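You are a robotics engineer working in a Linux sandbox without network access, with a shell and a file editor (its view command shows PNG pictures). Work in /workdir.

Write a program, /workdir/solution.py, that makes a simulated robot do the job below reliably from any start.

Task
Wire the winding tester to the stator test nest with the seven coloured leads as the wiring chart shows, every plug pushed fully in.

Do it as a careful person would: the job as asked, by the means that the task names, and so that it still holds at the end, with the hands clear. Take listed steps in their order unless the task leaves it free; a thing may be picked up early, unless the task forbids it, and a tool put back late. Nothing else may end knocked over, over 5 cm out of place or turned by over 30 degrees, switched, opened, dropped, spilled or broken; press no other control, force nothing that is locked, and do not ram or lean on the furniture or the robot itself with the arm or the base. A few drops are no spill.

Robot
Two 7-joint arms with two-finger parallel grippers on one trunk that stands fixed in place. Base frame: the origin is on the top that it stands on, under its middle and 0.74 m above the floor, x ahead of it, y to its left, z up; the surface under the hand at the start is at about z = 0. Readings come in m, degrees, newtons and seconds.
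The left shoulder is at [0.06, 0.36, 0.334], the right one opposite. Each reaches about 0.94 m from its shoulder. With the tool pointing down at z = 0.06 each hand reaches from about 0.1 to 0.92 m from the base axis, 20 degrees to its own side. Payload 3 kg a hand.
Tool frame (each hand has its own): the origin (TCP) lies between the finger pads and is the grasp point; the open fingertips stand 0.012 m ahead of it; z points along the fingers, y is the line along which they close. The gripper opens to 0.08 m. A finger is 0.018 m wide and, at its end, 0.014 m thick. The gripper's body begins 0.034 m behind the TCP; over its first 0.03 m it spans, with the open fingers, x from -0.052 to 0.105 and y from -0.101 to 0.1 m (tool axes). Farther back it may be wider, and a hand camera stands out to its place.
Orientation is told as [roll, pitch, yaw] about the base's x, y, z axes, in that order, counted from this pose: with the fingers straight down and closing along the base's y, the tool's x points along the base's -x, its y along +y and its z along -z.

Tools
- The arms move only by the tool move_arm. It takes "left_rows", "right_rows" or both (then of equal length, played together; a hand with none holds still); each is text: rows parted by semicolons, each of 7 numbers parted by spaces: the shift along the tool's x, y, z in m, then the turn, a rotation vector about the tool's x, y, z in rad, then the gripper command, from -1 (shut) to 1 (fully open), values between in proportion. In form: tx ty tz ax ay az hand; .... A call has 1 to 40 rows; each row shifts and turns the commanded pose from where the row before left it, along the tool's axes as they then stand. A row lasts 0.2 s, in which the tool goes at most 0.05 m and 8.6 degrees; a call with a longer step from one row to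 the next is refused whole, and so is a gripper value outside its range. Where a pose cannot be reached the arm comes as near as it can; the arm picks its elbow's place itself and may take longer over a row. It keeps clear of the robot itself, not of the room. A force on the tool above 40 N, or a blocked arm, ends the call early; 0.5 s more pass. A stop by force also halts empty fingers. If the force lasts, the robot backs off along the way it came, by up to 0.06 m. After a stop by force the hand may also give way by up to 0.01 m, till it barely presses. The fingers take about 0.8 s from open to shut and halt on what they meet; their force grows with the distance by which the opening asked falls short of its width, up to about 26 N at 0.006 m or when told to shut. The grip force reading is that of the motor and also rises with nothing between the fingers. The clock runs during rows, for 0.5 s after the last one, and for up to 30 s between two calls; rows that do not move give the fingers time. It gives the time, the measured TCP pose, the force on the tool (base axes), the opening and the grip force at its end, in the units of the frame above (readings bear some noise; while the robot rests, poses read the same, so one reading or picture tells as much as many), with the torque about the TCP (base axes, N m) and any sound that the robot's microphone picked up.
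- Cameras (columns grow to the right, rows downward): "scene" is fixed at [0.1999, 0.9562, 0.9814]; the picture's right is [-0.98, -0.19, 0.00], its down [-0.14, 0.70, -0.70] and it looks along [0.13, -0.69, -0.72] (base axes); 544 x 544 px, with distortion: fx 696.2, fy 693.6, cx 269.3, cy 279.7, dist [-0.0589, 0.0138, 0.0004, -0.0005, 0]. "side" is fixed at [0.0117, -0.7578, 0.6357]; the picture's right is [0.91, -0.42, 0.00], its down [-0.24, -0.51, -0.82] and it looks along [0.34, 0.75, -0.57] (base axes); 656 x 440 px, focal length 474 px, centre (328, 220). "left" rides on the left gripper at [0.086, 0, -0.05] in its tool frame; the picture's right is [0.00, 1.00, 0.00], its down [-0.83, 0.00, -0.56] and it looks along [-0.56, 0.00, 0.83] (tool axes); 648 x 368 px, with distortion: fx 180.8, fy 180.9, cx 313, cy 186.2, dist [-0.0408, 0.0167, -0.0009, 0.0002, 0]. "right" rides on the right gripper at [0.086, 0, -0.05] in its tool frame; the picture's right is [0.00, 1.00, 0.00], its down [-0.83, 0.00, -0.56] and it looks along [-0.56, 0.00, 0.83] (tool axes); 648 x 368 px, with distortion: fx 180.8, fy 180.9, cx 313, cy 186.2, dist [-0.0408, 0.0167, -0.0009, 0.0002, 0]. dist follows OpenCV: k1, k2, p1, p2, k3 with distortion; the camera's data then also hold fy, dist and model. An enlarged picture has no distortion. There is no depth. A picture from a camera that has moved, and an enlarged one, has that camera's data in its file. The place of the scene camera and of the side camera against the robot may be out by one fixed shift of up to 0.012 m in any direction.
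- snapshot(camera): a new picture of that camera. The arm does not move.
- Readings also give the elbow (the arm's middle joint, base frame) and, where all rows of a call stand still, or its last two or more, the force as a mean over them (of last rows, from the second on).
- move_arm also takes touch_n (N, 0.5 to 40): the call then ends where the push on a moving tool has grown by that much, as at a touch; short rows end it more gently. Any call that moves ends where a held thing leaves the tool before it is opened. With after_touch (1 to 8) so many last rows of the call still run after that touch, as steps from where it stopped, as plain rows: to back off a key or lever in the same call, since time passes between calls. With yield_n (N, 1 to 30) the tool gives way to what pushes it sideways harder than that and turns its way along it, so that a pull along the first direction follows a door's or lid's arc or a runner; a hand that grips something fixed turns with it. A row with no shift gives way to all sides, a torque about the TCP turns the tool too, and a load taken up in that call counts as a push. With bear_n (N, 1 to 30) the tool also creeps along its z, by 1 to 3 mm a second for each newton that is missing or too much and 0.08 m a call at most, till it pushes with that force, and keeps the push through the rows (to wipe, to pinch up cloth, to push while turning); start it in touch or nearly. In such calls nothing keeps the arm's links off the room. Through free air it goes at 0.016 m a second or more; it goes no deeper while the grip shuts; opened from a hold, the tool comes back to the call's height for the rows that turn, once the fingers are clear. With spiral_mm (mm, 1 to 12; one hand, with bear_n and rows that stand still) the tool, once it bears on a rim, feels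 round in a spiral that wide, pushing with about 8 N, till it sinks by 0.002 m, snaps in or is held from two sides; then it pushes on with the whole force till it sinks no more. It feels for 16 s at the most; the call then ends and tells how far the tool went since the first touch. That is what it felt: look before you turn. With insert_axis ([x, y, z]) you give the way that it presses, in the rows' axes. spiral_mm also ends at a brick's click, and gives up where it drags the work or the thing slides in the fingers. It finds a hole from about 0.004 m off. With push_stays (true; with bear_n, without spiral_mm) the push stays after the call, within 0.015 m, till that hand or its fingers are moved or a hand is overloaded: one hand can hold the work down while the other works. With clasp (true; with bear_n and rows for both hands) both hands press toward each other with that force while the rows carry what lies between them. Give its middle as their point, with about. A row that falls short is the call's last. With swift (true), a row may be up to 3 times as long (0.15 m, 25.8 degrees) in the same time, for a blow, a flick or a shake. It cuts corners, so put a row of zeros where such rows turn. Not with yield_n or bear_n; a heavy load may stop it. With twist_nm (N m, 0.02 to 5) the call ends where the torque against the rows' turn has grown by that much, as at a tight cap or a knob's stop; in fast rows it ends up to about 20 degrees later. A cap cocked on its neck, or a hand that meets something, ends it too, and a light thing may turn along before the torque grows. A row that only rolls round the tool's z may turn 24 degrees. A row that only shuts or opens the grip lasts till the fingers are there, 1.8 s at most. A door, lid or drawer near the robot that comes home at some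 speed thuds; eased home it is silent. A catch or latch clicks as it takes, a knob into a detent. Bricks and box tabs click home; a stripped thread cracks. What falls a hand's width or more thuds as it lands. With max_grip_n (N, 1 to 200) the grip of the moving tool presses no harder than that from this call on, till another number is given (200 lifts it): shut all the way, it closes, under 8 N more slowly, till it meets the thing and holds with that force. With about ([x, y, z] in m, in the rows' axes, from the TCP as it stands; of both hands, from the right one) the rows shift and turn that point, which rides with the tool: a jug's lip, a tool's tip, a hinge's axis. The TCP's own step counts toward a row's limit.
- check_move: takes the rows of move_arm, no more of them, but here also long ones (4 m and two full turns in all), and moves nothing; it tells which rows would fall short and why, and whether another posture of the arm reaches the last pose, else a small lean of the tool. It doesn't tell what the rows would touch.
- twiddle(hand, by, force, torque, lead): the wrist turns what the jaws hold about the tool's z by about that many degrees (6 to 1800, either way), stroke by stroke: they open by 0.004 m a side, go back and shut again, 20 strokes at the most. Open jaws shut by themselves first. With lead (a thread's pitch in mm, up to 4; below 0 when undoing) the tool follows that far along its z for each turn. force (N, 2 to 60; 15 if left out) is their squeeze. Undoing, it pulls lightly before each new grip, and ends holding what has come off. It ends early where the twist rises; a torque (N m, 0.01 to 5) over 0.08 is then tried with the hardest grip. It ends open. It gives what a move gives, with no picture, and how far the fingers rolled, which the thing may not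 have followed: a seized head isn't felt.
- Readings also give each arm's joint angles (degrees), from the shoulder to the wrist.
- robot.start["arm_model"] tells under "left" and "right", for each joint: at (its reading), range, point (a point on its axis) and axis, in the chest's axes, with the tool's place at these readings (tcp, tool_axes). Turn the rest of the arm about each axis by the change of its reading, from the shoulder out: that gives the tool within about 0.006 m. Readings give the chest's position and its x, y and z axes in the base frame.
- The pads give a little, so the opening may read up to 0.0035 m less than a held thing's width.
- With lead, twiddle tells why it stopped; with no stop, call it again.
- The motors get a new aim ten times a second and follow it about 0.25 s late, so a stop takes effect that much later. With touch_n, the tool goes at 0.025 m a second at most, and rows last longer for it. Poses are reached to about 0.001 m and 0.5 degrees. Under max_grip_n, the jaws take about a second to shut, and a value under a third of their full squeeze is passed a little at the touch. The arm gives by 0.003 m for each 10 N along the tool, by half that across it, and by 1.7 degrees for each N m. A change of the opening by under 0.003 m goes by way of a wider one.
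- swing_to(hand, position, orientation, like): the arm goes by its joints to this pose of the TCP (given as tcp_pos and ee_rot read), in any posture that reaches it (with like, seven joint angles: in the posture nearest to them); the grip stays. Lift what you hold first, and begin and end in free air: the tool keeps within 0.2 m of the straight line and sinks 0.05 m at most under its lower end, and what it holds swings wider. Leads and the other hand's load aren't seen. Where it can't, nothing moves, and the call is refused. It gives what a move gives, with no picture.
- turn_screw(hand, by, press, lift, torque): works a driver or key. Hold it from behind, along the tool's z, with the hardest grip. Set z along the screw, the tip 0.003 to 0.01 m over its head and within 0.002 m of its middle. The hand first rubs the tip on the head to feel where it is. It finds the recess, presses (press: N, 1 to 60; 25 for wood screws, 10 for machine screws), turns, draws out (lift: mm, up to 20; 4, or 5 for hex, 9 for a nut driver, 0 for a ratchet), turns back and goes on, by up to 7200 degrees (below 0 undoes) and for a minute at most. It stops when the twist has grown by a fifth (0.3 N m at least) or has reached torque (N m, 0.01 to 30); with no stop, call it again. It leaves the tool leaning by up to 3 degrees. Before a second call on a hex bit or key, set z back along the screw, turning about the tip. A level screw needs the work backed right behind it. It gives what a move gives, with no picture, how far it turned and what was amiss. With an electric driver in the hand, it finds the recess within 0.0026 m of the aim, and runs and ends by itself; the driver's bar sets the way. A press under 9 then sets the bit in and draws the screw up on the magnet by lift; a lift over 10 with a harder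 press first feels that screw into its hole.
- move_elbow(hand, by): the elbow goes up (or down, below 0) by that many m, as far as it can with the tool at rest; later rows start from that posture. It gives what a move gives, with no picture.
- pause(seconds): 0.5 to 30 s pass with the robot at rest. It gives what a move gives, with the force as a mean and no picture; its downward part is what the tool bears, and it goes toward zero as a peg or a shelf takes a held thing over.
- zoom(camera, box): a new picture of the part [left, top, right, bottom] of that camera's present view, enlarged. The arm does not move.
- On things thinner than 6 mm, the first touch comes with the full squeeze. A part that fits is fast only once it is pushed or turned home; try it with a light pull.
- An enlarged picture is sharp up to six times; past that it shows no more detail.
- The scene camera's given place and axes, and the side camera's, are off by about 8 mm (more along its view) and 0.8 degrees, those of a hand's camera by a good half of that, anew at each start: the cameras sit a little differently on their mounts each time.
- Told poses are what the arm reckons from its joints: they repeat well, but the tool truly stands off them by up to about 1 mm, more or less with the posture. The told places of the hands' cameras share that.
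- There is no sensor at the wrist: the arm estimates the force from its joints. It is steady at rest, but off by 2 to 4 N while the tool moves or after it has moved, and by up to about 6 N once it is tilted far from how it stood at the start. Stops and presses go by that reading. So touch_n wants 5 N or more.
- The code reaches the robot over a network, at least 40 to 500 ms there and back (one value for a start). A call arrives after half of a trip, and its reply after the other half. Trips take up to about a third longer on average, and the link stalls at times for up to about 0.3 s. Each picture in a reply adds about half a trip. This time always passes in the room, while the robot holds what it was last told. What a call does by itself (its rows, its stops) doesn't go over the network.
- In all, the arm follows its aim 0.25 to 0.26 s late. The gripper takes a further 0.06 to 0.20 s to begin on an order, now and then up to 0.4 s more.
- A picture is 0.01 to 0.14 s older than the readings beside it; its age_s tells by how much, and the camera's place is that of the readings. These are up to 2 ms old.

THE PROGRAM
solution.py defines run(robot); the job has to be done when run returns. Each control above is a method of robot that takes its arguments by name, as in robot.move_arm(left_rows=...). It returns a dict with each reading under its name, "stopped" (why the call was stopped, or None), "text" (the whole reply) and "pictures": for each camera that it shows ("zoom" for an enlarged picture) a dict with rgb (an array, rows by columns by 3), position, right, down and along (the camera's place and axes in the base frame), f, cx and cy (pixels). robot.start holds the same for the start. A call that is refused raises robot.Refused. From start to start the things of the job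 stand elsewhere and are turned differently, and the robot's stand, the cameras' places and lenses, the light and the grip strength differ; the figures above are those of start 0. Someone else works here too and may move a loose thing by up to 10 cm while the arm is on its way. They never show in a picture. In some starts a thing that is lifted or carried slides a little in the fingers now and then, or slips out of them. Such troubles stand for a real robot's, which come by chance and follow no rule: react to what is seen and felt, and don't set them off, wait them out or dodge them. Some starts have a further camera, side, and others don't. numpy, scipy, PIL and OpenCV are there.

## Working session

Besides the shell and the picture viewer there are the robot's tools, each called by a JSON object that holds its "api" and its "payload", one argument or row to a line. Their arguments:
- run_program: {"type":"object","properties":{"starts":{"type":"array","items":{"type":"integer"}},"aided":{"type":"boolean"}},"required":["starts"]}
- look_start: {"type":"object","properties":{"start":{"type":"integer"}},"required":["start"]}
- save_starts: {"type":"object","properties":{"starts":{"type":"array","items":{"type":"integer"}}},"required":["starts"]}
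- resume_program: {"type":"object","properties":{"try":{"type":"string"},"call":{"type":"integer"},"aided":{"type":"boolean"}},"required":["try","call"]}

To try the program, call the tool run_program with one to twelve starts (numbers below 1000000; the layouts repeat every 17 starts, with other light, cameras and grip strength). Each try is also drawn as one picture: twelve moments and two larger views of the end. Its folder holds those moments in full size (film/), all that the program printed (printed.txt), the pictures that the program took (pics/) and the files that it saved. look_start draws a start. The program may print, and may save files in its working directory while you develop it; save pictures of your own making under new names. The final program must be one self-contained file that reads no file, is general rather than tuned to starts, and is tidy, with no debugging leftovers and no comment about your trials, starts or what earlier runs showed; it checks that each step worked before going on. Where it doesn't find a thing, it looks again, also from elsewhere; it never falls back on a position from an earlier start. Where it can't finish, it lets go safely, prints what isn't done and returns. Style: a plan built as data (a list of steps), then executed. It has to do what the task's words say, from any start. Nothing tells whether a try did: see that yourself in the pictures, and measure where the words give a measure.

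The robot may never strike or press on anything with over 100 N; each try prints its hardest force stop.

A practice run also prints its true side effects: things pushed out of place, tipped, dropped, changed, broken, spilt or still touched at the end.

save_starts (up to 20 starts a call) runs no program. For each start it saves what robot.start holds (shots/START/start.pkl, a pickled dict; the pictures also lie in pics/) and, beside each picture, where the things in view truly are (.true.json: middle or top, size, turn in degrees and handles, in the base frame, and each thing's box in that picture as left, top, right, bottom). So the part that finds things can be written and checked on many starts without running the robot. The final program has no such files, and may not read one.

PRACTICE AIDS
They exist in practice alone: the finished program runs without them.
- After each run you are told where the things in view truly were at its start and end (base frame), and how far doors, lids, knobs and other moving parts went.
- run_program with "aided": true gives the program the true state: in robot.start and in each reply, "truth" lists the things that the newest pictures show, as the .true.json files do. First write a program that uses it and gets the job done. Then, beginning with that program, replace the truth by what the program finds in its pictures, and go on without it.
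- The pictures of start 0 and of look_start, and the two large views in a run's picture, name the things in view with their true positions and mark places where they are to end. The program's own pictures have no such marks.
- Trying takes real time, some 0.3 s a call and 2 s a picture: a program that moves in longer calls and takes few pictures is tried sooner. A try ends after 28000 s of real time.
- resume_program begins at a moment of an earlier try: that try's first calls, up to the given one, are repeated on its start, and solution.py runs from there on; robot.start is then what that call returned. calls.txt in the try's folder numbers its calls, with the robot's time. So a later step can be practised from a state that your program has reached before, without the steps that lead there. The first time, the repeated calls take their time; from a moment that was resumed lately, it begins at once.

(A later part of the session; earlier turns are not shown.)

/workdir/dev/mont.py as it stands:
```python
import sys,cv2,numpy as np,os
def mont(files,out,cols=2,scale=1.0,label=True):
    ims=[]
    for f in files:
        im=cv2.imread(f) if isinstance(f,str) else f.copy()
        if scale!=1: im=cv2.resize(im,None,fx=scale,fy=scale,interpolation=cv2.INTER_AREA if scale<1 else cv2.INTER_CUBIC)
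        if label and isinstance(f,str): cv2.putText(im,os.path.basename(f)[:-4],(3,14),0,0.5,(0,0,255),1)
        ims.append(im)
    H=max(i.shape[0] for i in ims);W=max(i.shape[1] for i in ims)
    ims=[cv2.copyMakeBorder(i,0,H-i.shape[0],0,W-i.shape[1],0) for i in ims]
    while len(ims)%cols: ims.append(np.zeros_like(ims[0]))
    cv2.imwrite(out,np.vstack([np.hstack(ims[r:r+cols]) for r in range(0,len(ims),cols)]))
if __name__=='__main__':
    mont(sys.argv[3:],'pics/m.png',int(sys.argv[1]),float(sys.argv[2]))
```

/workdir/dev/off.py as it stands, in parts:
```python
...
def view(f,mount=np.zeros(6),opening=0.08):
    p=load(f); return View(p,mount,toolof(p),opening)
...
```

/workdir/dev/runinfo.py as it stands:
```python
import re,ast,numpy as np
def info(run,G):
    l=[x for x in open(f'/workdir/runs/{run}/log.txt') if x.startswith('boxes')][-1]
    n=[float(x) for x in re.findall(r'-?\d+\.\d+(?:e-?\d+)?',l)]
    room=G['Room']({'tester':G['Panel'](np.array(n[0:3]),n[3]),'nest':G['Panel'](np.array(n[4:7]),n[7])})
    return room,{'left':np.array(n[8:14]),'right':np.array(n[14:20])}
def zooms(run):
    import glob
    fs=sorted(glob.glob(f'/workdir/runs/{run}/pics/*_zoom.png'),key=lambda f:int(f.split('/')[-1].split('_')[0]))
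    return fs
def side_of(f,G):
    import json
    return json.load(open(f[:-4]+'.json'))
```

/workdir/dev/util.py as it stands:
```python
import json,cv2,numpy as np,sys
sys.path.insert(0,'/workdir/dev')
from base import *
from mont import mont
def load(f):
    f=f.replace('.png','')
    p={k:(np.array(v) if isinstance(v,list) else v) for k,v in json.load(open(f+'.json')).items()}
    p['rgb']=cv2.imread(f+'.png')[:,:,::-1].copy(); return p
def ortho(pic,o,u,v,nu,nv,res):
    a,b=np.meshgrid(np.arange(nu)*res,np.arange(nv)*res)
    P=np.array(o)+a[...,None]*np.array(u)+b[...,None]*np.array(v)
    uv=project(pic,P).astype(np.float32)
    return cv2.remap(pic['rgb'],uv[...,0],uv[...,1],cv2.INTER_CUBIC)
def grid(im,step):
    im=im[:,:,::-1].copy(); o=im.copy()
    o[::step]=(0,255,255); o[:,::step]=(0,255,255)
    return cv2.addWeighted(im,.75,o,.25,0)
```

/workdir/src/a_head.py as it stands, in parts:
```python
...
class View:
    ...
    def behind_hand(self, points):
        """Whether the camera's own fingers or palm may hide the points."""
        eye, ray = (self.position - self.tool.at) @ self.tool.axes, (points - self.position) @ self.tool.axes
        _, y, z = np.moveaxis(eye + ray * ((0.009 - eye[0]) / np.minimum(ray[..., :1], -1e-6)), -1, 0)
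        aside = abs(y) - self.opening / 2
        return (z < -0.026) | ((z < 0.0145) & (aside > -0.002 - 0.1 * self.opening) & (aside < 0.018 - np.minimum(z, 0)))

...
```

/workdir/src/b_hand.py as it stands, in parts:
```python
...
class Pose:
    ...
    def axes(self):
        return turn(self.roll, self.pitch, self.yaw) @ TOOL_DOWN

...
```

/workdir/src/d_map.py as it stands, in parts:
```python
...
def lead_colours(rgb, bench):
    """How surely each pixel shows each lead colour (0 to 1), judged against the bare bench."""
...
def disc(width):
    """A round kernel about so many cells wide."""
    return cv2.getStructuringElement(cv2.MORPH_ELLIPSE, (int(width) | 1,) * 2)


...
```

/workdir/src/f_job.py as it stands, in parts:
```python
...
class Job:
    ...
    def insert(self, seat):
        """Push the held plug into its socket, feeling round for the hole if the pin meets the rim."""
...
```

```bash
cd /workdir; sed -n 1,340p src/f_job.py
```

```text
# ---------------------------------------------------------------- the job

GRIP_BACK, GRIP_HEIGHT, GRIP_PITCH = 0.0235, 0.0185, -16.0
CARRY_HEIGHT, HOVER_HEIGHT, TRAVEL_HEIGHT = 0.088, 0.115, 0.165
STANDOFF, MARGIN = PIN_LENGTH + 0.008, 0.007
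BESIDE_PLUG = 0.019  # the opening at which the fingers fit between neighbouring plugs
TUG = 12  # newtons; a lead that pulls back harder has caught on something
ATTEMPTS, ROUNDS, TIME_LIMIT = 5, 3, 2700


def plug_grip(face, yaw):
    """The tool pose that holds a level plug by the rear of its body."""
    return Pose(face - GRIP_BACK * heading(yaw) + (GRIP_HEIGHT - PLUG_RADIUS) * UP, yaw, GRIP_PITCH)


def is_plug(width):
    return 0.0105 < width < 0.0138


@dataclass
class End:
    """A loose end: its plug (None if hidden), and the lead's course with the run from the plug's face."""
    colour: str
    plug: Plug
    course: np.ndarray
    run: np.ndarray


@dataclass
class Hold:
    """A grip on a loose end, `run` from its face, with the hand turned from the lead's way by flip and skew."""
    end: End
    pose: Pose
    opening: float
    run: float
    flip: float = 0.0
    skew: float = 0.0
    whole: bool = False  # whether to lift the whole lead and lay both its ends anew


class Job:
    """The steps of the plan and what they have found out."""

    def __init__(self, robot):
        self.hands = {side: Hand(robot, side) for side in SIGN}
        self.hand = self.hands["left"]
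        self.room = self.map = self.held = None
        self.order = COLOURS
        self.bad_spots = {colour: [] for colour in COLOURS}
        self.setbacks = 0
        self.random = np.random.default_rng(0)

    def out_of_time(self):
        return self.hand.reply["time_s"] > TIME_LIMIT

    # ------------------------------------------------------------ moving about

    def travel(self, hand, goal):
        """To a pose by way of a height that is clear of everything on the bench."""
        here = hand.pose
        hand.go(here.at_height(max(here.at[2], TRAVEL_HEIGHT)), goal.at_height(max(goal.at[2], TRAVEL_HEIGHT)), goal)

    def rise(self, hand):
        """Up into free air, and ahead of the shoulders."""
        x, y, z = hand.pose.at
        if z < 0.22:
            hand.move(hand.pose.at_height(max(z, TRAVEL_HEIGHT)), replace(hand.pose, at=[max(x, 0.28), y, 0.23]))

    def park(self, hand):
        goal = Pose([0.32, 0.62 * hand.sign, 0.42])
        if np.linalg.norm(hand.pose.at - goal.at) > 0.02:
            self.rise(hand)
            hand.go(goal)

    def use(self, hand):
        """Give this hand the bench to itself."""
        self.park(self.hands[OTHER[hand.side]])
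        self.hand = hand

    def free(self, hand, *path, margin=MARGIN):
        """Whether the hand keeps within its range and off all obstacles along the path."""
        if max(hand.strain(pose) for pose in path) > 1 or self.room.clearance(path[0], path[-1]) < margin:
            return False
        poses = hand.steps(path, 0.03, 15)
        return max(hand.strain(pose) for pose in poses) <= 1 and self.room.clearance(*poses) >= margin

    def approach(self, hand):
        """Give this hand the bench and bring it in over it."""
        self.use(hand)
        if abs(hand.pose.at[1]) > 0.6:
            self.travel(hand, Pose([0.35, 0.2 * hand.sign, 0.31]))

    def descend(self, grip):
        """Lower the open fingers to what they are to grip."""
        self.hand.go(grip.moved(0.022 * UP))
        self.hand.move(grip, step=0.004, touch_n=12)
        if self.hand.pose.at[2] > grip.at[2] + 0.006:
            raise Trouble("the fingers came down on something")

    def let_go(self):
        """After a step that went wrong: put down what the working hand holds and lift the hand clear."""
        hand, here = self.hand, self.hand.pose
        for back in (0, 0.05, 0.1) if self.held else ():
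            above = here.moved(-back * self.room.front.inward)
            low = above.at_height(min(here.at[2], 0.045))
            if self.room.clearance(above, low) > 0.003:
                hand.move(above, low, step=0.02, touch_n=TUG)
                self.shed()
                break
        self.held = None
        hand.grip(max(hand.opening, BESIDE_PLUG))
        self.rise(hand)

    # ------------------------------------------------------------ looking

    def overlook(self, place):
        """A picture of the bench from each hand, the two held to the left and right of a place."""
        views, nudge = [], self.random.uniform(-1, 1, 3) * [0.015, 0.04, 0.01] * min(self.setbacks, 3)
        for hand in (self.hand, self.hands[OTHER[self.hand.side]]):
            self.rise(hand)
            hand.swing(Pose(place + nudge + [0, 0.21 * hand.sign, 0.31], 0, 20))
            log("swung", hand.side, hand.reply["time_s"], hand.read("joint angles"))  #dbg
            views.append(hand.look(hand.pose.at * LEVEL - [0.045, 0, 0], 1.55))
        return views

    def find_boxes(self):
        """Find both rows of sockets; the nest is the green box."""
        rough = [row for view in self.overlook(np.array([0.33, 0, 0])) for row in find_rows(view)]
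        guesses = [panel.middle for _, panel in sorted(rough, key=lambda row: -row[0])]
        guesses += [np.array([0.45, y, SOCKET_HEIGHT]) for y in (0.1, -0.1, 0.28, -0.28)]
        rows = []
        for (back, z), guess in product(((0.1, 0.15), (0.07, 0.16), (0.15, 0.15)), guesses):
            if len(rows) < 2 and all(np.linalg.norm(guess - panel.middle) > 0.15 for _, panel in rows):
                self.use(self.hands["left" if guess[1] < 0 else "right"])
                self.hand.opening = 0.025
                self.travel(self.hand, Pose([guess[0] - back, np.clip(guess[1], -0.26, 0.26), z], 0, -15))
                view = self.hand.look(guess, 1.9)
                for panel in filter(None, (whole_row(view, row) for _, row in find_rows(view))):
                    if all(np.linalg.norm(panel.middle - known.middle) > 0.2 for _, known in rows):
                        rows.append((greenness(view, panel), panel))
                log("rows", guess, rows)  #dbg
        rows.sort(key=lambda row: row[0])
        if len(rows) != 2 or rows[1][0] - rows[0][0] < 0.1:
            raise Trouble("the sockets of the tester and the nest are not in view")
        self.room = Room({"tester": rows[0][1], "nest": rows[1][1]})

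    def calibrate(self):
        """Look at the sockets from several sides, to place them and the hand cameras exactly."""
        room, views = self.room, []
        for hand in (self.hand, self.hands[OTHER[self.hand.side]]):
            self.use(hand)
            hand.opening = 0.025
            aside = np.clip(room.aside(np.array([0.45, -0.1 * hand.sign, 0])), -0.16, 0.16)
            stations = [(0, 25, 0.09, 0.19, 0), (-40, -15, 0.14, 0.15, 0), (0, -15, 0.1, 0.13, 0),
                        (30, -15, 0.14, 0.15, 0.1), (0, -10, 0.1, 0.16, 0.2)]
            for k, (yaw, pitch, back, z, along) in enumerate(stations):
                target = room.place(0, aside + along * hand.sign, SOCKET_HEIGHT)
                yaw = room.front.yaw + yaw * hand.sign
                pose = Pose(target - back * heading(yaw), yaw, pitch).at_height(z)
                if hand.strain(pose) < 1:
                    hand.go(pose) if k else self.travel(hand, pose)
                    views.append((hand.side, hand.look(target, 2.0)))
        panels = room.panels
        for reach in (0.012, 0.003):
            sightings = [(side, view, box, sights) for (side, view), box in product(views, panels)
                         if (sights := sight_sockets(view, panels[box], reach))]
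            if {record[k] for record in sightings for k in (0, 2)} != {*SIGN, *LABELS}:
                raise Trouble("the sockets do not show in the pictures")
            panels, mounts, misfit = adjust(sightings, panels)
        log("boxes", panels, mounts, misfit, " ".join(s[0][0] + s[2][0] + str(len(s[3])) for s in sightings))  #dbg
        if misfit > 0.001:
            raise Trouble("the pictures of the sockets do not agree")
        self.room = Room(panels)
        for side, hand in self.hands.items():
            hand.mount = mounts[side]

    def survey(self):
        """Map the bench in front of the boxes."""
        views = self.overlook(self.room.place(-0.118, 0))
        self.map = Map(views, self.room, self.room.place(-0.17, 0), np.array([0.27, 0.6]), 0.001)
        self.map.shown = []  #dbg

    def loose_ends(self, colour):
        """The ends of a lead that are not plugged in, as far as the map shows them."""
        count, anchor, ends = len(self.room.open_boxes(colour)), self.room.anchor(colour), []
        for plug in self.map.plugs(colour, count + 1):
            cable = self.map.trace(colour, plug.point(-PLUG_LENGTH), plug.yaw + 180)
            if len(cable) > (4 if plug.score > 0.8 else 15):
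                run = PLUG_LENGTH + TRACE_STEP * np.arange(-5, len(cable))
                ends.append(End(colour, plug, np.r_[plug.point(-run[:5, None]) * LEVEL, cable], run))
        if not ends and anchor is not None:
            cable = self.map.trace(colour, self.map.flatten(anchor), self.room.front.yaw + 180)
            if len(cable) > 12:
                run = PLUG_LENGTH + CABLE_LENGTH - TRACE_STEP * np.arange(len(cable))
                ends.append(End(colour, None, cable[::-1], run[::-1]))
        self.map.shown += ends[:count]  #dbg
        return ends[:count]

    def close_look(self, point):
        return Map([self.hand.look(point, 3)], self.room, point, np.array([0.06, 0.06]), 0.0005)

    def find_leads(self):
        """Sort the leads, those nearest to the boxes first: the ones that are in will come to lie over them."""
        self.survey()
        depths = {colour: [self.room.depth(end.course).mean() for end in self.loose_ends(colour)] for colour in COLOURS}
        self.order = sorted(COLOURS, key=lambda colour: -max(depths[colour], default=0))
        log("order", self.order, dump(self.map))  #dbg

    # ------------------------------------------------------------ making the plugs easy to get at

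    def spread_leads(self):
        """While no plug is in yet, lay the plugs that the hand could not get at later where it can."""
        shifts = dict.fromkeys(COLOURS, 0)
        while hold := self.next_to_spread([colour for colour in COLOURS if shifts[colour] < 3]):
            shifts[hold.end.colour] += 1
            self.shift(hold)

    def next_to_spread(self, colours):
        """A hold on the first of these leads with a plug that would be hemmed in when its turn comes."""
        self.survey()
        for count, colour in enumerate(self.order):
            if colour in colours:
                later, ends = Room(self.room.panels, self.order[:count]), self.loose_ends(colour)
                awkward = [end for end in ends if self.hemmed_in(end, later)]
                if awkward or len(ends) == 1:
                    log("== spread", colour, self.hand.reply["time_s"], [e.plug for e in ends], len(awkward), dump(self.map))  #dbg
                    if hold := self.choose_hold(awkward, ends):
                        return hold
        return None

    def hemmed_in(self, end, room):
        """Whether the hand would not fit at a plug, or the only hand that reaches its socket could not grip it."""
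        grip, hands = plug_grip(end.plug.face, end.plug.yaw), self.hands_for(end)
        return (room.depth(end.plug.face) > -0.165 and room.clearance(grip) < MARGIN + 0.004
                or len(hands) == 1 and hands[0].strain(grip) > 0.95)

    def holds(self, end):
        """Ways to grip a loose end by its plug or its cable, as (cost, hold)."""
        bench, anchor = self.map, self.room.anchor(end.colour)
        yaws, others = bearing(-np.gradient(end.course, axis=0)), bench.others(end.colour) + 2 * bench.bulky(end.colour)
        own = bench.mean(cv2.dilate(bench.shares[end.colour], disc(3)), end.course, yaws, [-8, -4, 0, 4, 8], [0])
        on_plug = end.run < BODY_LENGTH - 0.008
        on_cable = (end.run > PLUG_LENGTH + 0.01) & (end.run < CABLE_LENGTH - (0 if anchor is None else 0.05))
        hanging = np.min([np.full(len(yaws), 0.04), *(plug.distance(end.course) for plug in self.room.plugs(0.11))], axis=0)
        for skew in (0, -28, 28, -52, 52, -65, 65):
            opening = 0.015 + 0.022 * np.tan(np.radians(abs(skew)))
            mess = np.where(on_plug, *(bench.mean(others, end.course, yaws + skew, range(-10, 11, 4), np.linspace(-half, half, 25))
                                       for half in (500 * opening + 21, 500 * opening + 16)))
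            costs = (np.where(on_plug, 0.03, end.run) + 2 * mess + 2.2 * (opening - 0.015) + 0.2 * (1 - own)
                     + 5 * (0.04 - hanging) + 0.04 * self.setbacks * self.random.random(len(yaws)))
            usable = np.flatnonzero((on_cable | on_plug & (abs(skew) < 40)) & (own > 0.4))
            for k, flip, (pitch, z) in product(usable, (0, 180), ((0, 0.0132), (GRIP_PITCH, 0.0152))):
                pose = Pose(end.course[k], yaws[k] + skew + flip, pitch).at_height(z)
                yield (costs[k] + 0.0001 * flip - 0.0005 * pitch,
                       Hold(end, pose, opening + 0.011 * on_plug[k], end.run[k], flip, skew))

    def choose_hold(self, ends, whole_by=()):
        """The best hold on one of the ends, or near one of `whole_by` for the whole lead; None if there is none."""
        holds = [option for end in ends for option in self.holds(end)]
        holds += [(cost + (0.14 if len(ends) == 1 else -0.03), replace(hold, whole=True))
                  for end in whole_by for cost, hold in self.holds(end) if hold.run < 0.12]
        options = [(cost + 0.05 * hand.strain(hold.pose), hand, hold) for cost, hold in holds for hand in self.hands.values()]
        limit, placeless = 0.9, set()
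        for _, hand, hold in sorted(options, key=lambda option: option[0]):
            above = hold.pose.at_height(TRAVEL_HEIGHT)
            kind = (hand.side, id(hold.end), hold.flip, hold.whole, round(hold.run / 0.06))
            if (kind not in placeless and hand.strain(hold.pose) < limit
                    and self.free(hand, hold.pose, above, margin=MARGIN + 0.003)):
                if not any(self.resting_places(hand, hold)):
                    placeless.add(kind)
                    continue
                self.approach(hand)
                if hand.can(above, hold.pose):
                    return hold
                limit -= 0.05
        return None

    def shift(self, hold):
        """Lift a loose end and lay it where the fingers can get at the plug."""
        hand, colour = self.hand, hold.end.colour
        log("shift", hand.side, hold.pose, round(hold.run, 3), hold.flip, hold.skew, hold.whole)  #dbg
        hand.opening = hold.opening
        grip = self.find_cable(hold)
        if not self.free(hand, grip, grip.at_height(HOVER_HEIGHT), margin=MARGIN - 0.003):
            raise Trouble(f"the {colour} lead is out of the hand's reach")
        hand.go(grip.at_height(HOVER_HEIGHT))
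        self.descend(grip)
        self.held, width = colour, hand.grip(0)
        log("cable grip", width, hand.pose.at - grip.at)  #dbg
        if width < 0.0012:
            raise Trouble(f"the fingers missed the {colour} lead")
        self.lay_down(replace(hold, pose=hand.pose))
        self.bad_spots[colour].append(hold.end.course[0])

    def find_cable(self, hold):
        """The hold's pose, set on the lead as two close pictures show it: a cable may arch above the bench."""
        colour, grip, yaw = hold.end.colour, hold.pose, hold.pose.yaw - hold.skew
        shifts, heights, turns = (a.ravel() for a in np.meshgrid(
            np.arange(-0.025, 0.0251, 0.0005), np.arange(0.002, 0.04, 0.0015) if hold.run > PLUG_LENGTH else [PLUG_RADIUS],
            np.arange(-18, 19, 9)))
        places = grip.at * LEVEL + shifts[:, None] * heading(yaw + 90) + heights[:, None] * UP
        scores, across = -4 * abs(shifts) - 3 * heights, np.linspace(-1, 1, 5) * (2.5 if hold.run > PLUG_LENGTH else 6)
        above = grip.at_height(0.135)
        beside = max((above.moved(aside * heading(yaw + 90)) for aside in (0.045, -0.045)),
                     key=lambda pose: min(self.room.clearance(pose), 0.03) - 0.03 * self.hand.strain(pose))
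        self.travel(self.hand, above)
        for pose in (above, beside)[:1 + int(hold.run > PLUG_LENGTH)]:
            if pose is beside:
                self.hand.move(pose)
            bench = self.close_look(grip.at * LEVEL)
            dump(bench, None, "close")  #dbg
            share = bench.mean(bench.shares[colour], bench.flatten(places, bench.views[0]), yaw + turns, range(-10, 11, 4), across)
            scores += share / (1 + int(hold.run > PLUG_LENGTH))
        best = scores.argmax()
        log("cable", shifts[best], heights[best], scores[best])  #dbg
        if scores[best] < 0.3:
            raise Trouble(f"the {colour} lead is no longer there")
        return replace(grip, at=places[best]).at_height(max(grip.at[2], heights[best] + 0.006))

    def awkwardness(self, colour, faces, yaws):
        """How bad it would be for the plug to lie at each of these places, once all sockets are filled."""
        room, bench = Room(self.room.panels, COLOURS), self.map
        palms = np.array([faces - back * heading(yaws) + side * heading(yaws + 90) + 0.04 * UP
                          for back, side in ((0.03, -0.105), (0.03, -0.05), (0.03, 0), (0.03, 0.05), (0.03, 0.105), (0.14, 0))])
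        plugs, cables = (cv2.blur(image, (9, 9)) for image in (bench.bulky(colour), bench.others(colour)))
        return (4 * np.maximum(0.04 - room.distance(palms).min(0), 0) + 0.3 * np.maximum(room.depth(faces) + 0.13, 0)
                + 1.5 * bench.mean(plugs + 0.15 * cables, faces, yaws, range(-50, 21, 10), range(-40, 41, 10))
                + 0.3 * bench.mean(plugs, faces, yaws, range(-200, -59, 10), [-8, 0, 8]))

    def resting_places(self, hand, hold):
        """The hand's paths that lay a held end where the fingers can get at its plug, the best first."""
        room, start, end, run, flip = self.room, hold.pose, hold.end, hold.run, hold.flip
        face, anchor = end.plug.face if end.plug else end.course[0], room.anchor(end.colour)
        depths, asides, yaws = (a.ravel() for a in np.meshgrid(
            np.arange(-0.28, -0.03, 0.012), np.arange(-0.46, 0.461, 0.02), start.yaw - flip + np.arange(-90, 91, 10.0)))
        spots, heights = room.place(depths, asides), np.full(len(yaws), np.clip(run + 0.015, CARRY_HEIGHT, 0.24))
        if anchor is None:
            anchor, leash = start.at, np.inf
```

```bash
cd /workdir; sed -n 341,700p src/f_job.py; cat dev/dbg.py; cat dev/show.sh dev/fake2.py dev/off.py
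```

```text
        else:
            traced = end.run[-1] - run + np.linalg.norm(end.course[-1] - anchor)
            leash = min(traced - 0.02, PLUG_LENGTH + CABLE_LENGTH - run - 0.035)
        spare = leash ** 2 - np.sum(((spots - anchor) * LEVEL) ** 2, axis=1)
        heights = np.minimum(heights, anchor[2] + np.sqrt(np.maximum(spare, 0)))

        # A plug that is not lifted off the bench trails behind the hand.
        trails = np.minimum(np.clip(1.3 * (run - heights), 0, run), np.linalg.norm((face - spots) * LEVEL, axis=1))
        yaws = np.where(trails > 0.03, bearing(face - spots), yaws)
        faces = spots + trails[:, None] * heading(yaws)
        drops = faces - np.minimum(0.8 * run, trails + 0.11)[:, None] * heading(yaws)
        tops = np.where(trails[:, None] > 0.03, spots, faces - min(0.8 * run, 0.04) * heading(yaws)) + heights[:, None] * UP
        fars = faces - (LEAD_LENGTH - 0.02) * heading(yaws)

        costs = (self.awkwardness(end.colour, faces, yaws) + 0.15 * np.linalg.norm((faces - face) * LEVEL, axis=1)
                 + 0.0002 * abs(wrap(yaws + flip - start.yaw)) + 0.02 * self.setbacks * self.random.random(len(yaws)))
        for spot in self.bad_spots[end.colour]:
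            costs += 0.04 * ramp(np.linalg.norm(faces - spot, axis=1), 0.08, 0)
        if hold.whole:
            costs += self.awkwardness(end.colour, fars, yaws + 180)
            costs[(depths > -0.1) | (abs(room.depth(fars) + 0.19) > 0.09) | (abs(room.aside(fars)) > 0.46)] = np.inf
        else:
            # The springy cable keeps the plug only where it points on along the rest of the lead.
            costs += 0.0012 * abs(wrap(yaws - bearing(drops - end.course[np.argmin(abs(end.run - run - 0.25))])))
            costs += 0.5 * np.maximum(np.linalg.norm(faces - end.course[-1], axis=1) - end.run[-1], 0)
            costs[(spare < 0) | (np.linalg.norm(drops - anchor, axis=1) > leash)] = np.inf

        # A cable is let go while it hangs: pressed onto the bench, it would spring up over the finger pads.
        low = 0.026 if run < PLUG_LENGTH else np.clip(0.02 + 0.5 * run, 0.05, 0.08)
        takers = self.hands_for(end)
        for k in np.argsort(costs)[:min(np.isfinite(costs).sum(), 4000)]:
            hoist = [fars[k] + 0.03 * heading(yaws[k]) + (LEAD_LENGTH - run) * UP] if hold.whole else []
            path = [start.at_height(max(start.at[2], 0.07)),
                    *(Pose(at, yaws[k] + flip, start.pitch if run < PLUG_LENGTH else 0)
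                      for at in (*hoist, tops[k], drops[k] + min(low, heights[k]) * UP, drops[k] + 0.14 * UP))]
            if (max(hand.strain(pose) for pose in path[1:]) < 0.9 and abs(hand.unwound(path[1]).yaw - hand.unwound(start).yaw) < 150
                    and any(self.at_ease(taker, end, faces[k], yaws[k]) for taker in takers)
                    and self.room.clearance(*path[1:]) > MARGIN and self.free(hand, *path, margin=MARGIN - 0.004)):
                self.chosen = round(costs[k], 3), faces[k], yaws[k]  #dbg
                yield path

    def at_ease(self, hand, end, face, yaw):
        """Whether a hand could take the plug of a loose end to its socket from about this place."""
        grips = [plug_grip(face, yaw + skew) for skew in (0, -12, 12)]
        return all(hand.strain(grip) < 0.8 for grip in grips) and self.route(hand, grips[0], end) is not None

    def lay_down(self, hold):
        hand = self.hand
        path = next((path for path in islice(self.resting_places(hand, hold), 40) if hand.can(*path)), None)
        if not path:
            raise Trouble(f"there is no place for the {self.held} lead")
        log("lay", *self.chosen, *path[1:-1])  #dbg
        guard = {"touch_n": TUG} if self.room.filled else {}
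        hand.go(*path[:-2], step=0.022, angle=6, **guard)
        hand.go(path[-2], step=0.012, **guard)
        if hold.run > PLUG_LENGTH:
            self.shed()
        else:
            self.held = None
            hand.grip(0.035)

    def shed(self):
        """Open wide and rise; slip out sideways from under a cable that stays hanging on a finger."""
        hand, colour, self.held = self.hand, self.held, None
        hand.grip(FULL_OPENING)
        for ahead in (0.03, -0.02, 0.03, None):
            hand.move(hand.pose.at_height(0.14), step=0.02, touch_n=TUG)
            side = hanging_side(hand.look(hand.pose.at, 2), colour)
            log("shed", ahead, side, hand.pose.at)  #dbg
            if not side or ahead is None:
                return
            low = hand.pose.at_height(0.035)
            beside = low.moved(0.05 * side * heading(low.yaw + 90) + ahead * heading(low.yaw))
            if self.free(hand, low, beside, beside.at_height(0.14), margin=0.003):
                hand.move(low, beside, step=0.01, touch_n=TUG)

    # ------------------------------------------------------------ plugging in

    def connect(self, colour):
        """Plug in both ends of a lead, first shifting an end whose plug the fingers cannot get at."""
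        for count in range(7):
            if not self.room.open_boxes(colour) or self.out_of_time():
                break
            self.survey()
            ends = self.loose_ends(colour)
            log("==", colour, self.hand.reply["time_s"], [(e.plug, len(e.course)) for e in ends], dump(self.map))  #dbg
            if not ends:
                raise Trouble(f"the {colour} lead is not in view")
            # A socket that only one hand reaches comes first, while the lead can still be laid anywhere.
            ends = [end for end in ends if len(self.hands_for(end)) == 1 and self.setbacks % 2 == 0] or ends
            stubborn = count == 0 and self.setbacks % 3 == 2
            if not stubborn and (end := self.choose_plug(ends)):
                self.plug_in(end)
            elif hold := self.choose_hold(ends):
                self.shift(hold)
            else:
                raise Trouble(f"neither hand can get at the {colour} lead")
        if self.room.open_boxes(colour):
            raise Trouble(f"the {colour} lead does not come to lie where its plug can be gripped")

    def box_for(self, end):
        """The box that a loose end goes to: the lead's left end to the left one."""
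        room = self.room
        leftward = room.aside(end.course[0]) - room.aside(end.course[-1])
        return max(room.open_boxes(end.colour), key=lambda box: leftward * room.aside(room.panels[box].middle))

    def ready_pose(self, end):
        """Where the hand holds an end's plug right in front of its socket."""
        panel = self.room.panels[box := self.box_for(end)]
        return plug_grip(self.room.socket(end.colour, box) - STANDOFF * panel.inward, panel.yaw)

    def hands_for(self, end):
        """The hands that reach an end's socket."""
        return [hand for hand in self.hands.values() if hand.strain(self.ready_pose(end)) < 0.95]

    def lies_free(self, bench, plug):
        """Whether nothing lies over a plug, and no other plug where the fingers go beside it."""
        beside = bench.mean(bench.bulky(plug.colour), plug.face, plug.yaw,
                            range(-36, -11, 3), [*range(-28, -9, 2), *range(10, 29, 2)])[0]
        over = bench.mean(bench.others(plug.colour), plug.face, plug.yaw, range(-44, 1, 2), [-3, 0, 3])[0]
        log("lies", plug.colour, round(beside, 3), round(over, 3))  #dbg
        return beside < 0.03 and over < 0.06

    def route(self, hand, grip, end):
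        """The way from a plug on the bench to the air in front of its socket, or None."""
        room, anchor, ready = self.room, self.room.anchor(end.colour), self.ready_pose(end)
        if hand not in self.hands_for(end) or not self.free(hand, grip, grip.at_height(TRAVEL_HEIGHT), margin=MARGIN + 0.002):
            return None
        # Lanes along the panels, by depth and the hand's pitch; the last one passes the hand's own shoulder.
        lanes = [(-0.19, GRIP_PITCH), (-0.15, GRIP_PITCH), (-0.13, GRIP_PITCH), (-0.1, GRIP_PITCH), (-0.09, 2)]
        for z, (depth, pitch) in product((CARRY_HEIGHT, 0.135), lanes if anchor is None else lanes[2:]):
            lifted = grip.at_height(z)
            entry, before = (replace(pose, at=room.place(depth, room.aside(pose.at), z), pitch=pitch) for pose in (grip, ready))
            if anchor is not None and np.linalg.norm(entry.at - anchor) > CABLE_LENGTH - 0.02:
                entry = entry.moved((lifted.at - entry.at) / 2 + 0.1 * (anchor - entry.at) * LEVEL)
            entries = [lifted] * int(room.depth(grip.at) < depth) + [entry, replace(entry, yaw=ready.yaw)]
            for path in ([lifted, entry, before, ready.at_height(CARRY_HEIGHT)] for entry in entries):
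                if self.free(hand, *path):
                    return path
        return None

    def choose_plug(self, ends):
        """An end whose plug can be taken as it lies, or None; the hand for it is brought in."""
        options = []
        for end, hand in product((end for end in ends if end.plug and self.lies_free(self.map, end.plug)), self.hands.values()):
            grip = plug_grip(end.plug.face, end.plug.yaw)
            if path := self.route(hand, grip, end):
                swing = abs(hand.unwound(grip).yaw - hand.unwound(path[-1]).yaw)
                cost = (hand.strain(grip) + 2 * hand.strain(path[-1]) + swing / 100 - 8 * self.room.depth(grip.at)
                        + self.setbacks * self.random.random())
                options.append((cost, hand, end, [grip.at_height(TRAVEL_HEIGHT), grip, *path]))
        for _, hand, end, path in sorted(options, key=lambda option: option[0]):
            self.approach(hand)
            if hand.can(*path):
                return end
        return None

    def pick(self, plug):
        """Look at a plug from close by and grip it."""
        hand = self.hand
        hand.opening = 0.025
        self.travel(hand, plug_grip(plug.face, plug.yaw).at_height(HOVER_HEIGHT))
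        for _ in range(3):
            bench = self.close_look(plug.point(-0.016))
            seen = min(bench.plugs(plug.colour, 2), default=None, key=lambda p: np.linalg.norm(p.face - plug.face))
            log("hover", plug, seen, truth(hand, plug.colour), dump(bench, seen, "close"))  #dbg
            if seen is None or abs(wrap(seen.yaw - plug.yaw)) > 45:
                raise Trouble(f"the {plug.colour} plug is no longer there")
            seen.face = seen.point(-0.003)
            settled = np.linalg.norm(seen.face - plug.face) < 0.008 and abs(wrap(seen.yaw - plug.yaw)) < 8
            plug, grip = seen, plug_grip(seen.face, seen.yaw)
            if not self.free(hand, grip, grip.at_height(HOVER_HEIGHT), margin=MARGIN - 0.002):
                raise Trouble(f"the {plug.colour} plug is out of the hand's reach")
            hand.go(grip.at_height(HOVER_HEIGHT))
            if settled:
                break
        self.lies_free(bench, plug)  #dbg
        self.descend(grip)
        self.held, width = plug.colour, hand.grip(0)
        log("grip", width, hand.pose.at - grip.at, hand.read("ft_force"), hand.read("joint angles"))  #dbg
        if not is_plug(width):
            raise Trouble(f"the fingers did not close on the {plug.colour} plug alone")
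        return grip

    def plug_in(self, end):
        """Take a plug to its socket, push it in and see that it sits."""
        hand, room, colour, box, ready = self.hand, self.room, end.colour, self.box_for(end), self.ready_pose(end)
        planned = self.route(hand, plug_grip(end.plug.face, end.plug.yaw), end)
        grip = self.pick(end.plug)
        path = self.route(hand, grip, end) or [grip.at_height(planned[0].at[2]), *planned]
        log("route", hand.side, *path[1:3])  #dbg
        guard = {} if room.anchor(colour) is None else {"touch_n": TUG}
        hand.go(path[0], step=0.02, **guard)
        hand.go(*path[1:], step=0.03, angle=6, **guard)
        hand.go(ready, step=0.012, **guard)
        hand.look(hand.pose.at, 4)  #dbg
        log("held", held_truth(hand, colour), hand.read("width"), hand.read("ft_force"), hand.reply["time_s"])  #dbg
        if not is_plug(hand.read("width")):
            raise Trouble(f"the {colour} plug slipped in the fingers")
        if not self.insert(ready.moved(STANDOFF * room.panels[box].inward)):
            hand.go(ready.moved(-0.01 * room.panels[box].inward), path[-2], step=0.02)
            self.lay_down(Hold(replace(end, plug=Plug(colour, hand.pose.at, 0)), hand.pose, 0, GRIP_BACK))
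            raise Trouble(f"the {colour} plug does not go into socket {label(colour, box)}")
        room.filled.add((colour, box))
        self.leave_plug()
        self.inspect(box, LABELS[box].index(label(colour, box)))

    def push(self, seat, force):
        """Push the held plug along its axis till it resists; returns whether its pin is in the socket."""
        hand, inward = self.hand, heading(seat.yaw)
        stopped = hand.move(seat.moved(0.010 * inward), step=0.0015, touch_n=force)
        log("push", bool(stopped), hand.pose.at - seat.at, hand.read("ft_force"), hand.reply.get("heard"), hand.read("width"))  #dbg
        return "snap" in str(hand.reply.get("heard")) or (hand.pose.at - seat.at) @ inward > -0.007

    def insert(self, seat):
        """Push the held plug into its socket, feeling round for the hole if the pin meets the rim."""
        hand, inward = self.hand, heading(seat.yaw)
        if self.push(seat, 18):
            return True
        hand.go(seat.moved(((hand.pose.at - seat.at) @ inward - 0.003) * inward))
        hand.move(hand.pose, hand.pose, bear_n=18, spiral_mm=6, insert_axis=list(inward @ hand.pose.axes))
        log("spiral", hand.pose.at - seat.at, hand.reply["stopped"], hand.reply.get("heard"), hand.reply["text"][-300:].replace("\n", " "))  #dbg
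        return "snap" in str(hand.reply.get("heard")) or (hand.pose.at - seat.at) @ inward > -0.009

    def leave_plug(self):
        """Let go of a plug in its socket and lift the fingers out from between its neighbours."""
        hand, inward, self.held = self.hand, heading(self.hand.pose.yaw), None
        hand.release_pressing(0.002 * inward, BESIDE_PLUG)
        log("release", hand.pose.at, hand.reply["stopped"], hand.reply.get("heard"), hand.read("width"))  #dbg
        hand.go(hand.pose.moved(0.02 * UP), step=0.01)
        hand.go(hand.pose.moved(0.1 * UP - 0.01 * inward))

    # ------------------------------------------------------------ checking

    def gaps(self, box, index):
        """Look down on the plugs about a socket; returns how far each stands out, by colour."""
        panel, gaps = self.room.panels[box], {}
        target = panel.socket(index) - 0.03 * panel.inward
        above = Pose(target + 0.04 * panel.inward, panel.yaw, 12).at_height(0.19)
        if self.hand.strain(above) > 0.95:
            self.approach(self.hands[OTHER[self.hand.side]])
        self.travel(self.hand, above)
        view = self.hand.look(target, 4)
        for colour in COLOURS:
            if (colour, box) in self.room.filled and abs(LABELS[box].index(label(colour, box)) - index) <= 2:
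                gaps[colour] = plug_gap(view, panel, self.room.socket(colour, box), colour)
        log("gaps", box, {c: g and round(float(g) * 1000, 1) for c, g in gaps.items()})  #dbg
        self.room.filled -= {(colour, box) for colour, gap in gaps.items() if gap is None}
        gaps = {colour: gap for colour, gap in gaps.items() if gap is not None}
        flush = min(sorted(gaps.values())[(len(gaps) - 1) // 2], 0.0012) if gaps else 0
        return {colour: gap - flush for colour, gap in gaps.items()}

    def inspect(self, box, index):
        """Press home the plugs about a socket that stand out, and strike off those that are not in it."""
        pressed = []
        while True:
            gaps = self.gaps(box, index)
            proud = [colour for colour, gap in gaps.items() if gap > (0.0006, 0.001, 0.001, 1)[pressed.count(colour)]]
            if not proud:
                break
            pressed.append(proud[0])
            self.press(proud[0], box, gaps[proud[0]])
        for colour, gap in gaps.items():
            if gap > 0.0015:
                raise Trouble(f"the {colour} plug does not go fully into socket {label(colour, box)}")

    def press(self, colour, box, gap):
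        """Grip a plug that stands out of its socket and push it home."""
        hand, panel = self.hand, self.room.panels[box]
        seat = plug_grip(self.room.socket(colour, box), panel.yaw).moved(-0.003 * UP)
        grip = seat.moved(-min(gap, PIN_LENGTH - 0.003) * panel.inward)
        hand.opening = BESIDE_PLUG
        hand.go(grip.at_height(0.15))
        self.descend(grip)
        log("press", colour, box, gap)  #dbg
        if is_plug(hand.grip(0)):
            self.push(seat, 26)
        self.leave_plug()

    def inspect_box(self, box):
        """See that every plug on a box is still in, and fully."""
        panel = self.room.panels[box]
        self.approach(min(self.hands.values(), key=lambda hand: hand.strain(plug_grip(panel.middle, panel.yaw))))
        for index in (1.5, 4.5):
            self.inspect(box, index)

    def withdraw(self):
        for hand in (self.hand, self.hands[OTHER[self.hand.side]]):
            self.park(hand)


# ---------------------------------------------------------------- the plan

def execute(job, plan):
    """Carry out the steps in turn, each anew after a setback; returns the troubles of those that did not work."""
    troubles = []
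    for step, *details in plan:
        for job.setbacks in range(ATTEMPTS):
            try:
                step(job, *details)
                break
            except (Trouble, job.hand.robot.Refused) as trouble:
                log("TROUBLE", trouble)  #dbg
                job.let_go()
                if job.setbacks == ATTEMPTS - 1 or job.out_of_time():
                    troubles.append(str(trouble))
                    break
    return troubles


def run(robot):
    job = Job(robot)
    chart_picture(job)  #dbg
    troubles = execute(job, [(Job.find_boxes,)]) or execute(job, [(Job.calibrate,)])
    if not troubles:
        execute(job, [(Job.find_leads,), (Job.spread_leads,)])
        for _ in range(ROUNDS):
            plan = [(Job.connect, colour) for colour in job.order] + [(Job.inspect_box, box) for box in LABELS]
            troubles = execute(job, plan)
            if not troubles and len(job.room.filled) == 2 * len(CHART) or job.out_of_time():
                break
    troubles += execute(job, [(Job.withdraw,)])
    troubles += [f"the {colour} lead is not in socket {label(colour, box)} of the {box}"
                 for colour, box in product(COLOURS, LABELS) if not job.room or (colour, box) not in job.room.filled]
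    print("\n".join(f"Not done: {trouble}." for trouble in troubles) or "All seven leads are in, every plug fully.")


_LOG = open('log.txt', 'w')
_N = [0]
def _f(x):
    if isinstance(x, np.ndarray): return np.round(x, 4).tolist()
    if isinstance(x, (float, np.floating)): return round(float(x), 4)
    if isinstance(x, Pose): return 'Pose(%s y%.1f p%.1f r%.1f)' % (_f(x.at), x.yaw, x.pitch, x.roll)
    if isinstance(x, Plug): return 'Plug(%s y%.1f s%.2f)' % (_f(x.face[:2]), x.yaw, x.score)
    if isinstance(x, Panel): return 'Panel(%s y%.2f)' % (_f(x.middle), x.yaw)
    if isinstance(x, (list, tuple)): return [_f(v) for v in x]
    if isinstance(x, dict): return {k: _f(v) for k, v in x.items()}
    return x
def log(*a):
    print(*[_f(x) for x in a], file=_LOG, flush=True)
def truth(hand, c):
    return [(t['centre'], t.get('tilt')) for t in hand.truth if c in t['name'] and 'plug' in t['name']]
def held_truth(hand, c):
    p = hand.pose; R = turn(0, 0, p.yaw)
    return [((np.array(a) - p.at) @ R * 1000, b) for a, b in truth(hand, c) if np.linalg.norm(np.array(a) - p.at) < 0.05]
_BGR = {'red':(0,0,255),'yellow':(0,255,255),'blue':(255,80,0),'white':(255,255,255),'black':(255,0,255),'orange':(0,140,255),'green':(0,255,0)}
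def dump(m, plug=None, name='map'):
    im = np.clip(m.rgb[:, :, ::-1] * 1.3, 0, 255).astype(np.uint8).copy()
    px = lambda p: tuple(int(round(x)) for x in ((p[:2] - m.low) / m.step)[::-1])
    ends = getattr(m, 'shown', [])
    for e in ends:
        for p in e.course: cv2.circle(im, px(p), 1, (255, 255, 0), -1)
    for p in [e.plug for e in ends] + [plug]:
        if p is None: continue
        l = heading(p.yaw + 90) * 0.009
        cv2.polylines(im, [np.array([px(p.face+l), px(p.point(0.014)), px(p.face-l), px(p.point(-0.032)-l), px(p.point(-0.032)+l)])], True, _BGR[p.colour], 1)
    _N[0] += 1
    f = '%s_%03d.jpg' % (name, _N[0])
    cv2.imwrite(f, im[::-1, ::-1], [cv2.IMWRITE_JPEG_QUALITY, 92])
    return f
_LOOKS = open('looks.txt', 'w')
def log_look(hand, target):
    import sys
    p = hand.pose
    print([sys._getframe(2).f_code.co_name, hand.side, _f(p.at), _f(p.yaw), _f(p.pitch), _f(p.roll), float(hand.read('width')), _f(np.asarray(target))], file=_LOOKS, flush=True)
def chart_picture(job):
    h = job.hand
    h.move(Pose([0.40, 0.16, 0.33], 0, -10), Pose([0.38, 0.05, 0.25], 0, -40))
    h.look(np.array([0.6, 0.1, 0.2]), 1.6)
    h.move(Pose([0.40, 0.2, 0.33], 0, 0))
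#!/bin/bash
# show.sh RUNDIR [from] [to]
grep -v '^lies\|^swung\|^inspect' /workdir/runs/$1/log.txt | sed -E "s/[][']//g; s/stopped in row [0-9]+ \([a-z]+ hand\): //; s/\(the readings are.*//; s/, / /g; s/(^|[^0-9])0\.([0-9])/\1.\2/g" | cut -c1-${W:-190} | sed -n "${2:-1},${3:-400}p"
import sys,ast; sys.path.insert(0,'/workdir/dev')
from fake import *
def job_at(run,start,mapname,filled):
    room,mounts=runinfo.info(run,globals())
    fs=runinfo.zooms(run); ls=[ast.literal_eval(l) for l in open(f'/workdir/runs/{run}/looks.txt')]
    ov=[(f,l) for f,l in zip(fs,ls) if l[0]=='overlook'][2:]
    k=0
    for l in open(f'/workdir/runs/{run}/log.txt'):
        if l.startswith('swung'): k+=1
        if mapname in l: break
    views=[view(f,mounts[l[1]],l[6]) for f,l in ov[k-4:k-2]]
    room.filled=set(filled)
    j=Job(R(start)); j.room=room; j.map=Map(views,room,room.place(-0.17,0),np.array([0.27,0.6]),0.001); j.map.shown=[]
    j.survey=lambda:None
    def approach(h): j.hand=h
    j.approach=approach
    for h in j.hands.values(): h.can=lambda *p:True; h.go=lambda *p,**k:None; h.grip=lambda o:0
    j.shed=lambda:None
    return j
def step(j,colour):
    t=time.time(); ends=j.loose_ends(colour); log('==',colour,[e.plug for e in ends],[[h.side for h in j.hands_for(e)] for e in ends])
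    ends=[e for e in ends if len(j.hands_for(e))==1] or ends
    if e:=j.choose_plug(ends): log('  take',j.hand.side,e.plug,j.box_for(e),j.route(j.hand,plug_grip(e.plug.face,e.plug.yaw),e)[1:3])
    elif hold:=j.choose_hold(ends):
        log('  hold',j.hand.side,hold.pose,hold.run,hold.flip,hold.skew); put(j.hand,hold.pose); j.held=colour; j.lay_down(hold)
    else: log('  nothing')
    print('  t %.1f'%(time.time()-t))
both=lambda *cs:[(c,b) for c in cs for b in LABELS]
if __name__=='__main__':
    off.log=lambda *a: None if a[0]=='lies' else log(*a)
    step(job_at('011_start13',13,'map_028',both('black','orange')),'blue')
    step(job_at('011_start11',11,'map_076',both(*[c for c in COLOURS if c!='white'])+[('white','tester')]),'white')
    step(job_at('011_start5',5,'map_757',both('red','yellow','blue','green')+[(c,'tester') for c in ('white','black','orange')]),'black')
    step(job_at('011_start10',10,'map_045',both('black','blue')+[('orange','nest')]),'orange')
    j=job_at('011_start5',5,'map_001',[]); j.find_leads(); left=list(COLOURS)
    while True:
        t=time.time(); hold=j.next_to_spread(left)
        if not hold: break
        left.remove(hold.end.colour); log('  hold',j.hand.side,hold.pose,hold.run,hold.flip,hold.skew,hold.whole); put(j.hand,hold.pose); j.held=hold.end.colour; j.lay_down(hold); print('  t %.1f'%(time.time()-t))
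import sys,glob,time,json,pickle; sys.path.insert(0,'/workdir/dev')
from util import load,mont
for _f in sorted(glob.glob('/workdir/src/*.py')): exec(compile(open(_f).read(),_f,'exec'))
np.set_printoptions(precision=4,suppress=True,linewidth=200)
def toolof(p):
    cam=np.array([p['right'],p['down'],p['along']]).T
    M=np.array([[0,1,0],[-0.8266,0,-0.5629],[-0.5629,0,0.8266]]).T
    R=cam@M.T; r,pi,y=Rotation.from_matrix(R@TOOL_DOWN).as_euler('xyz',degrees=True)
    return Pose(p['position']-R@[0.086,0,-0.05],y,pi,r)
def view(f,mount=np.zeros(6),opening=0.08):
    p=load(f); return View(p,mount,toolof(p),opening)
BGR={'red':(0,0,255),'yellow':(0,255,255),'blue':(255,80,0),'white':(255,255,255),'black':(255,0,255),'orange':(0,140,255),'green':(0,255,0)}
def draw(m,plugs,traces=(),classes=False,k=1):
    im=np.clip(m.rgb[:,:,::-1]*1.3,0,255).astype(np.uint8).copy()
    if classes:
        im=np.full_like(im,60)*m.seen[...,None].astype(np.uint8)
        for c,s in m.shares.items(): im=(im*(1-s[...,None])+s[...,None]*np.array(BGR[c])).astype(np.uint8)
    if k!=1: im=cv2.resize(im,None,fx=k,fy=k)
    px=lambda p: tuple(int(round(x)) for x in (((p[:2]-m.low)/m.step+.5)*k-.5)[::-1])
    for t in traces:
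        for p in t: cv2.circle(im,px(p),1,(255,255,0),-1)
    for p in plugs:
        l=heading(p.yaw+90)*0.009
        cv2.polylines(im,[np.array([px(p.face+l),px(p.point(0.014)),px(p.face-l),px(p.point(-0.032)-l),px(p.point(-0.032)+l)])],True,BGR[p.colour],1)
    return im[::-1,::-1].copy()
```

```bash
cd /workdir; cat > /tmp/hang2.py <<'E'
import sys,ast; sys.path.insert(0,'/workdir/dev')
from off import *
import runinfo
def score(view, colour):
    pixels = np.stack(np.meshgrid(*map(np.arange, view.rgb.shape[1::-1])), -1)
    rays = np.dstack([(pixels - view.centre) / view.f, np.ones(pixels.shape[:2])]) @ view.axes.T
    clear = ~view.behind_hand(view.position + rays)
    shares = lead_colours(view.rgb, np.median(view.rgb[clear], axis=0))
    best=(0,)
    for name in sorted({colour, "red", "orange", "yellow", "blue"}):
        share = (shares[name] * clear > 0.5).astype(np.uint8)
        thick, broad = (cv2.morphologyEx(share, cv2.MORPH_OPEN, disc(view.f * size)) for size in (0.036, 0.16))
        for outline in cv2.findContours(thick & ~cv2.dilate(broad, disc(view.f * 0.1)), cv2.RETR_LIST, cv2.CHAIN_APPROX_NONE)[0]:
            r=cv2.minEnclosingCircle(outline)[1]/view.f
            if r>best[0]: best=(round(r,3),name)
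    return best
for run,ns in (('011_start10',(288,518)),('011_start5',(5879,5884)),('011_start11',(269,))):
    for n in ns:
        f=[f for f in runinfo.zooms(run) if f.split('/')[-1].startswith('%03d_'%n)][0]
        v=view(f,opening=0.056); print(f, v.f, v.rgb.shape,[score(v,c) for c in ('black','white','green')])
E
python3 /tmp/hang2.py; python3 dev/mont.py 3 0.6 runs/011_start10/pics/288_*zoom*.png runs/011_start10/pics/518_*zoom*.png runs/011_start5/pics/5879_*zoom*.png runs/011_start5/pics/5884_*zoom*.png runs/011_start11/pics/269_*zoom*.png $(ls runs/016_start10/pics/*zoom*.png | head -1)
```

```text
/workdir/runs/011_start10/pics/288_zoom.png 528.3 (372, 648, 3) [(0.075, 'blue'), (0.163, 'white'), (0.075, 'blue')]
/workdir/runs/011_start10/pics/518_zoom.png 528.3 (372, 648, 3) [(0.098, 'black'), (0.089, 'blue'), (0.089, 'blue')]
/workdir/runs/011_start5/pics/5879_zoom.png 528.3 (372, 648, 3) [(0.108, 'black'), (0.043, 'orange'), (0.043, 'orange')]
/workdir/runs/011_start5/pics/5884_zoom.png 528.3 (372, 648, 3) [(0.09, 'black'), (0.15, 'white'), (0.031, 'orange')]
/workdir/runs/011_start11/pics/269_zoom.png 528.3 (372, 648, 3) [(0.118, 'black'), (0.115, 'yellow'), (0.115, 'yellow')]
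```

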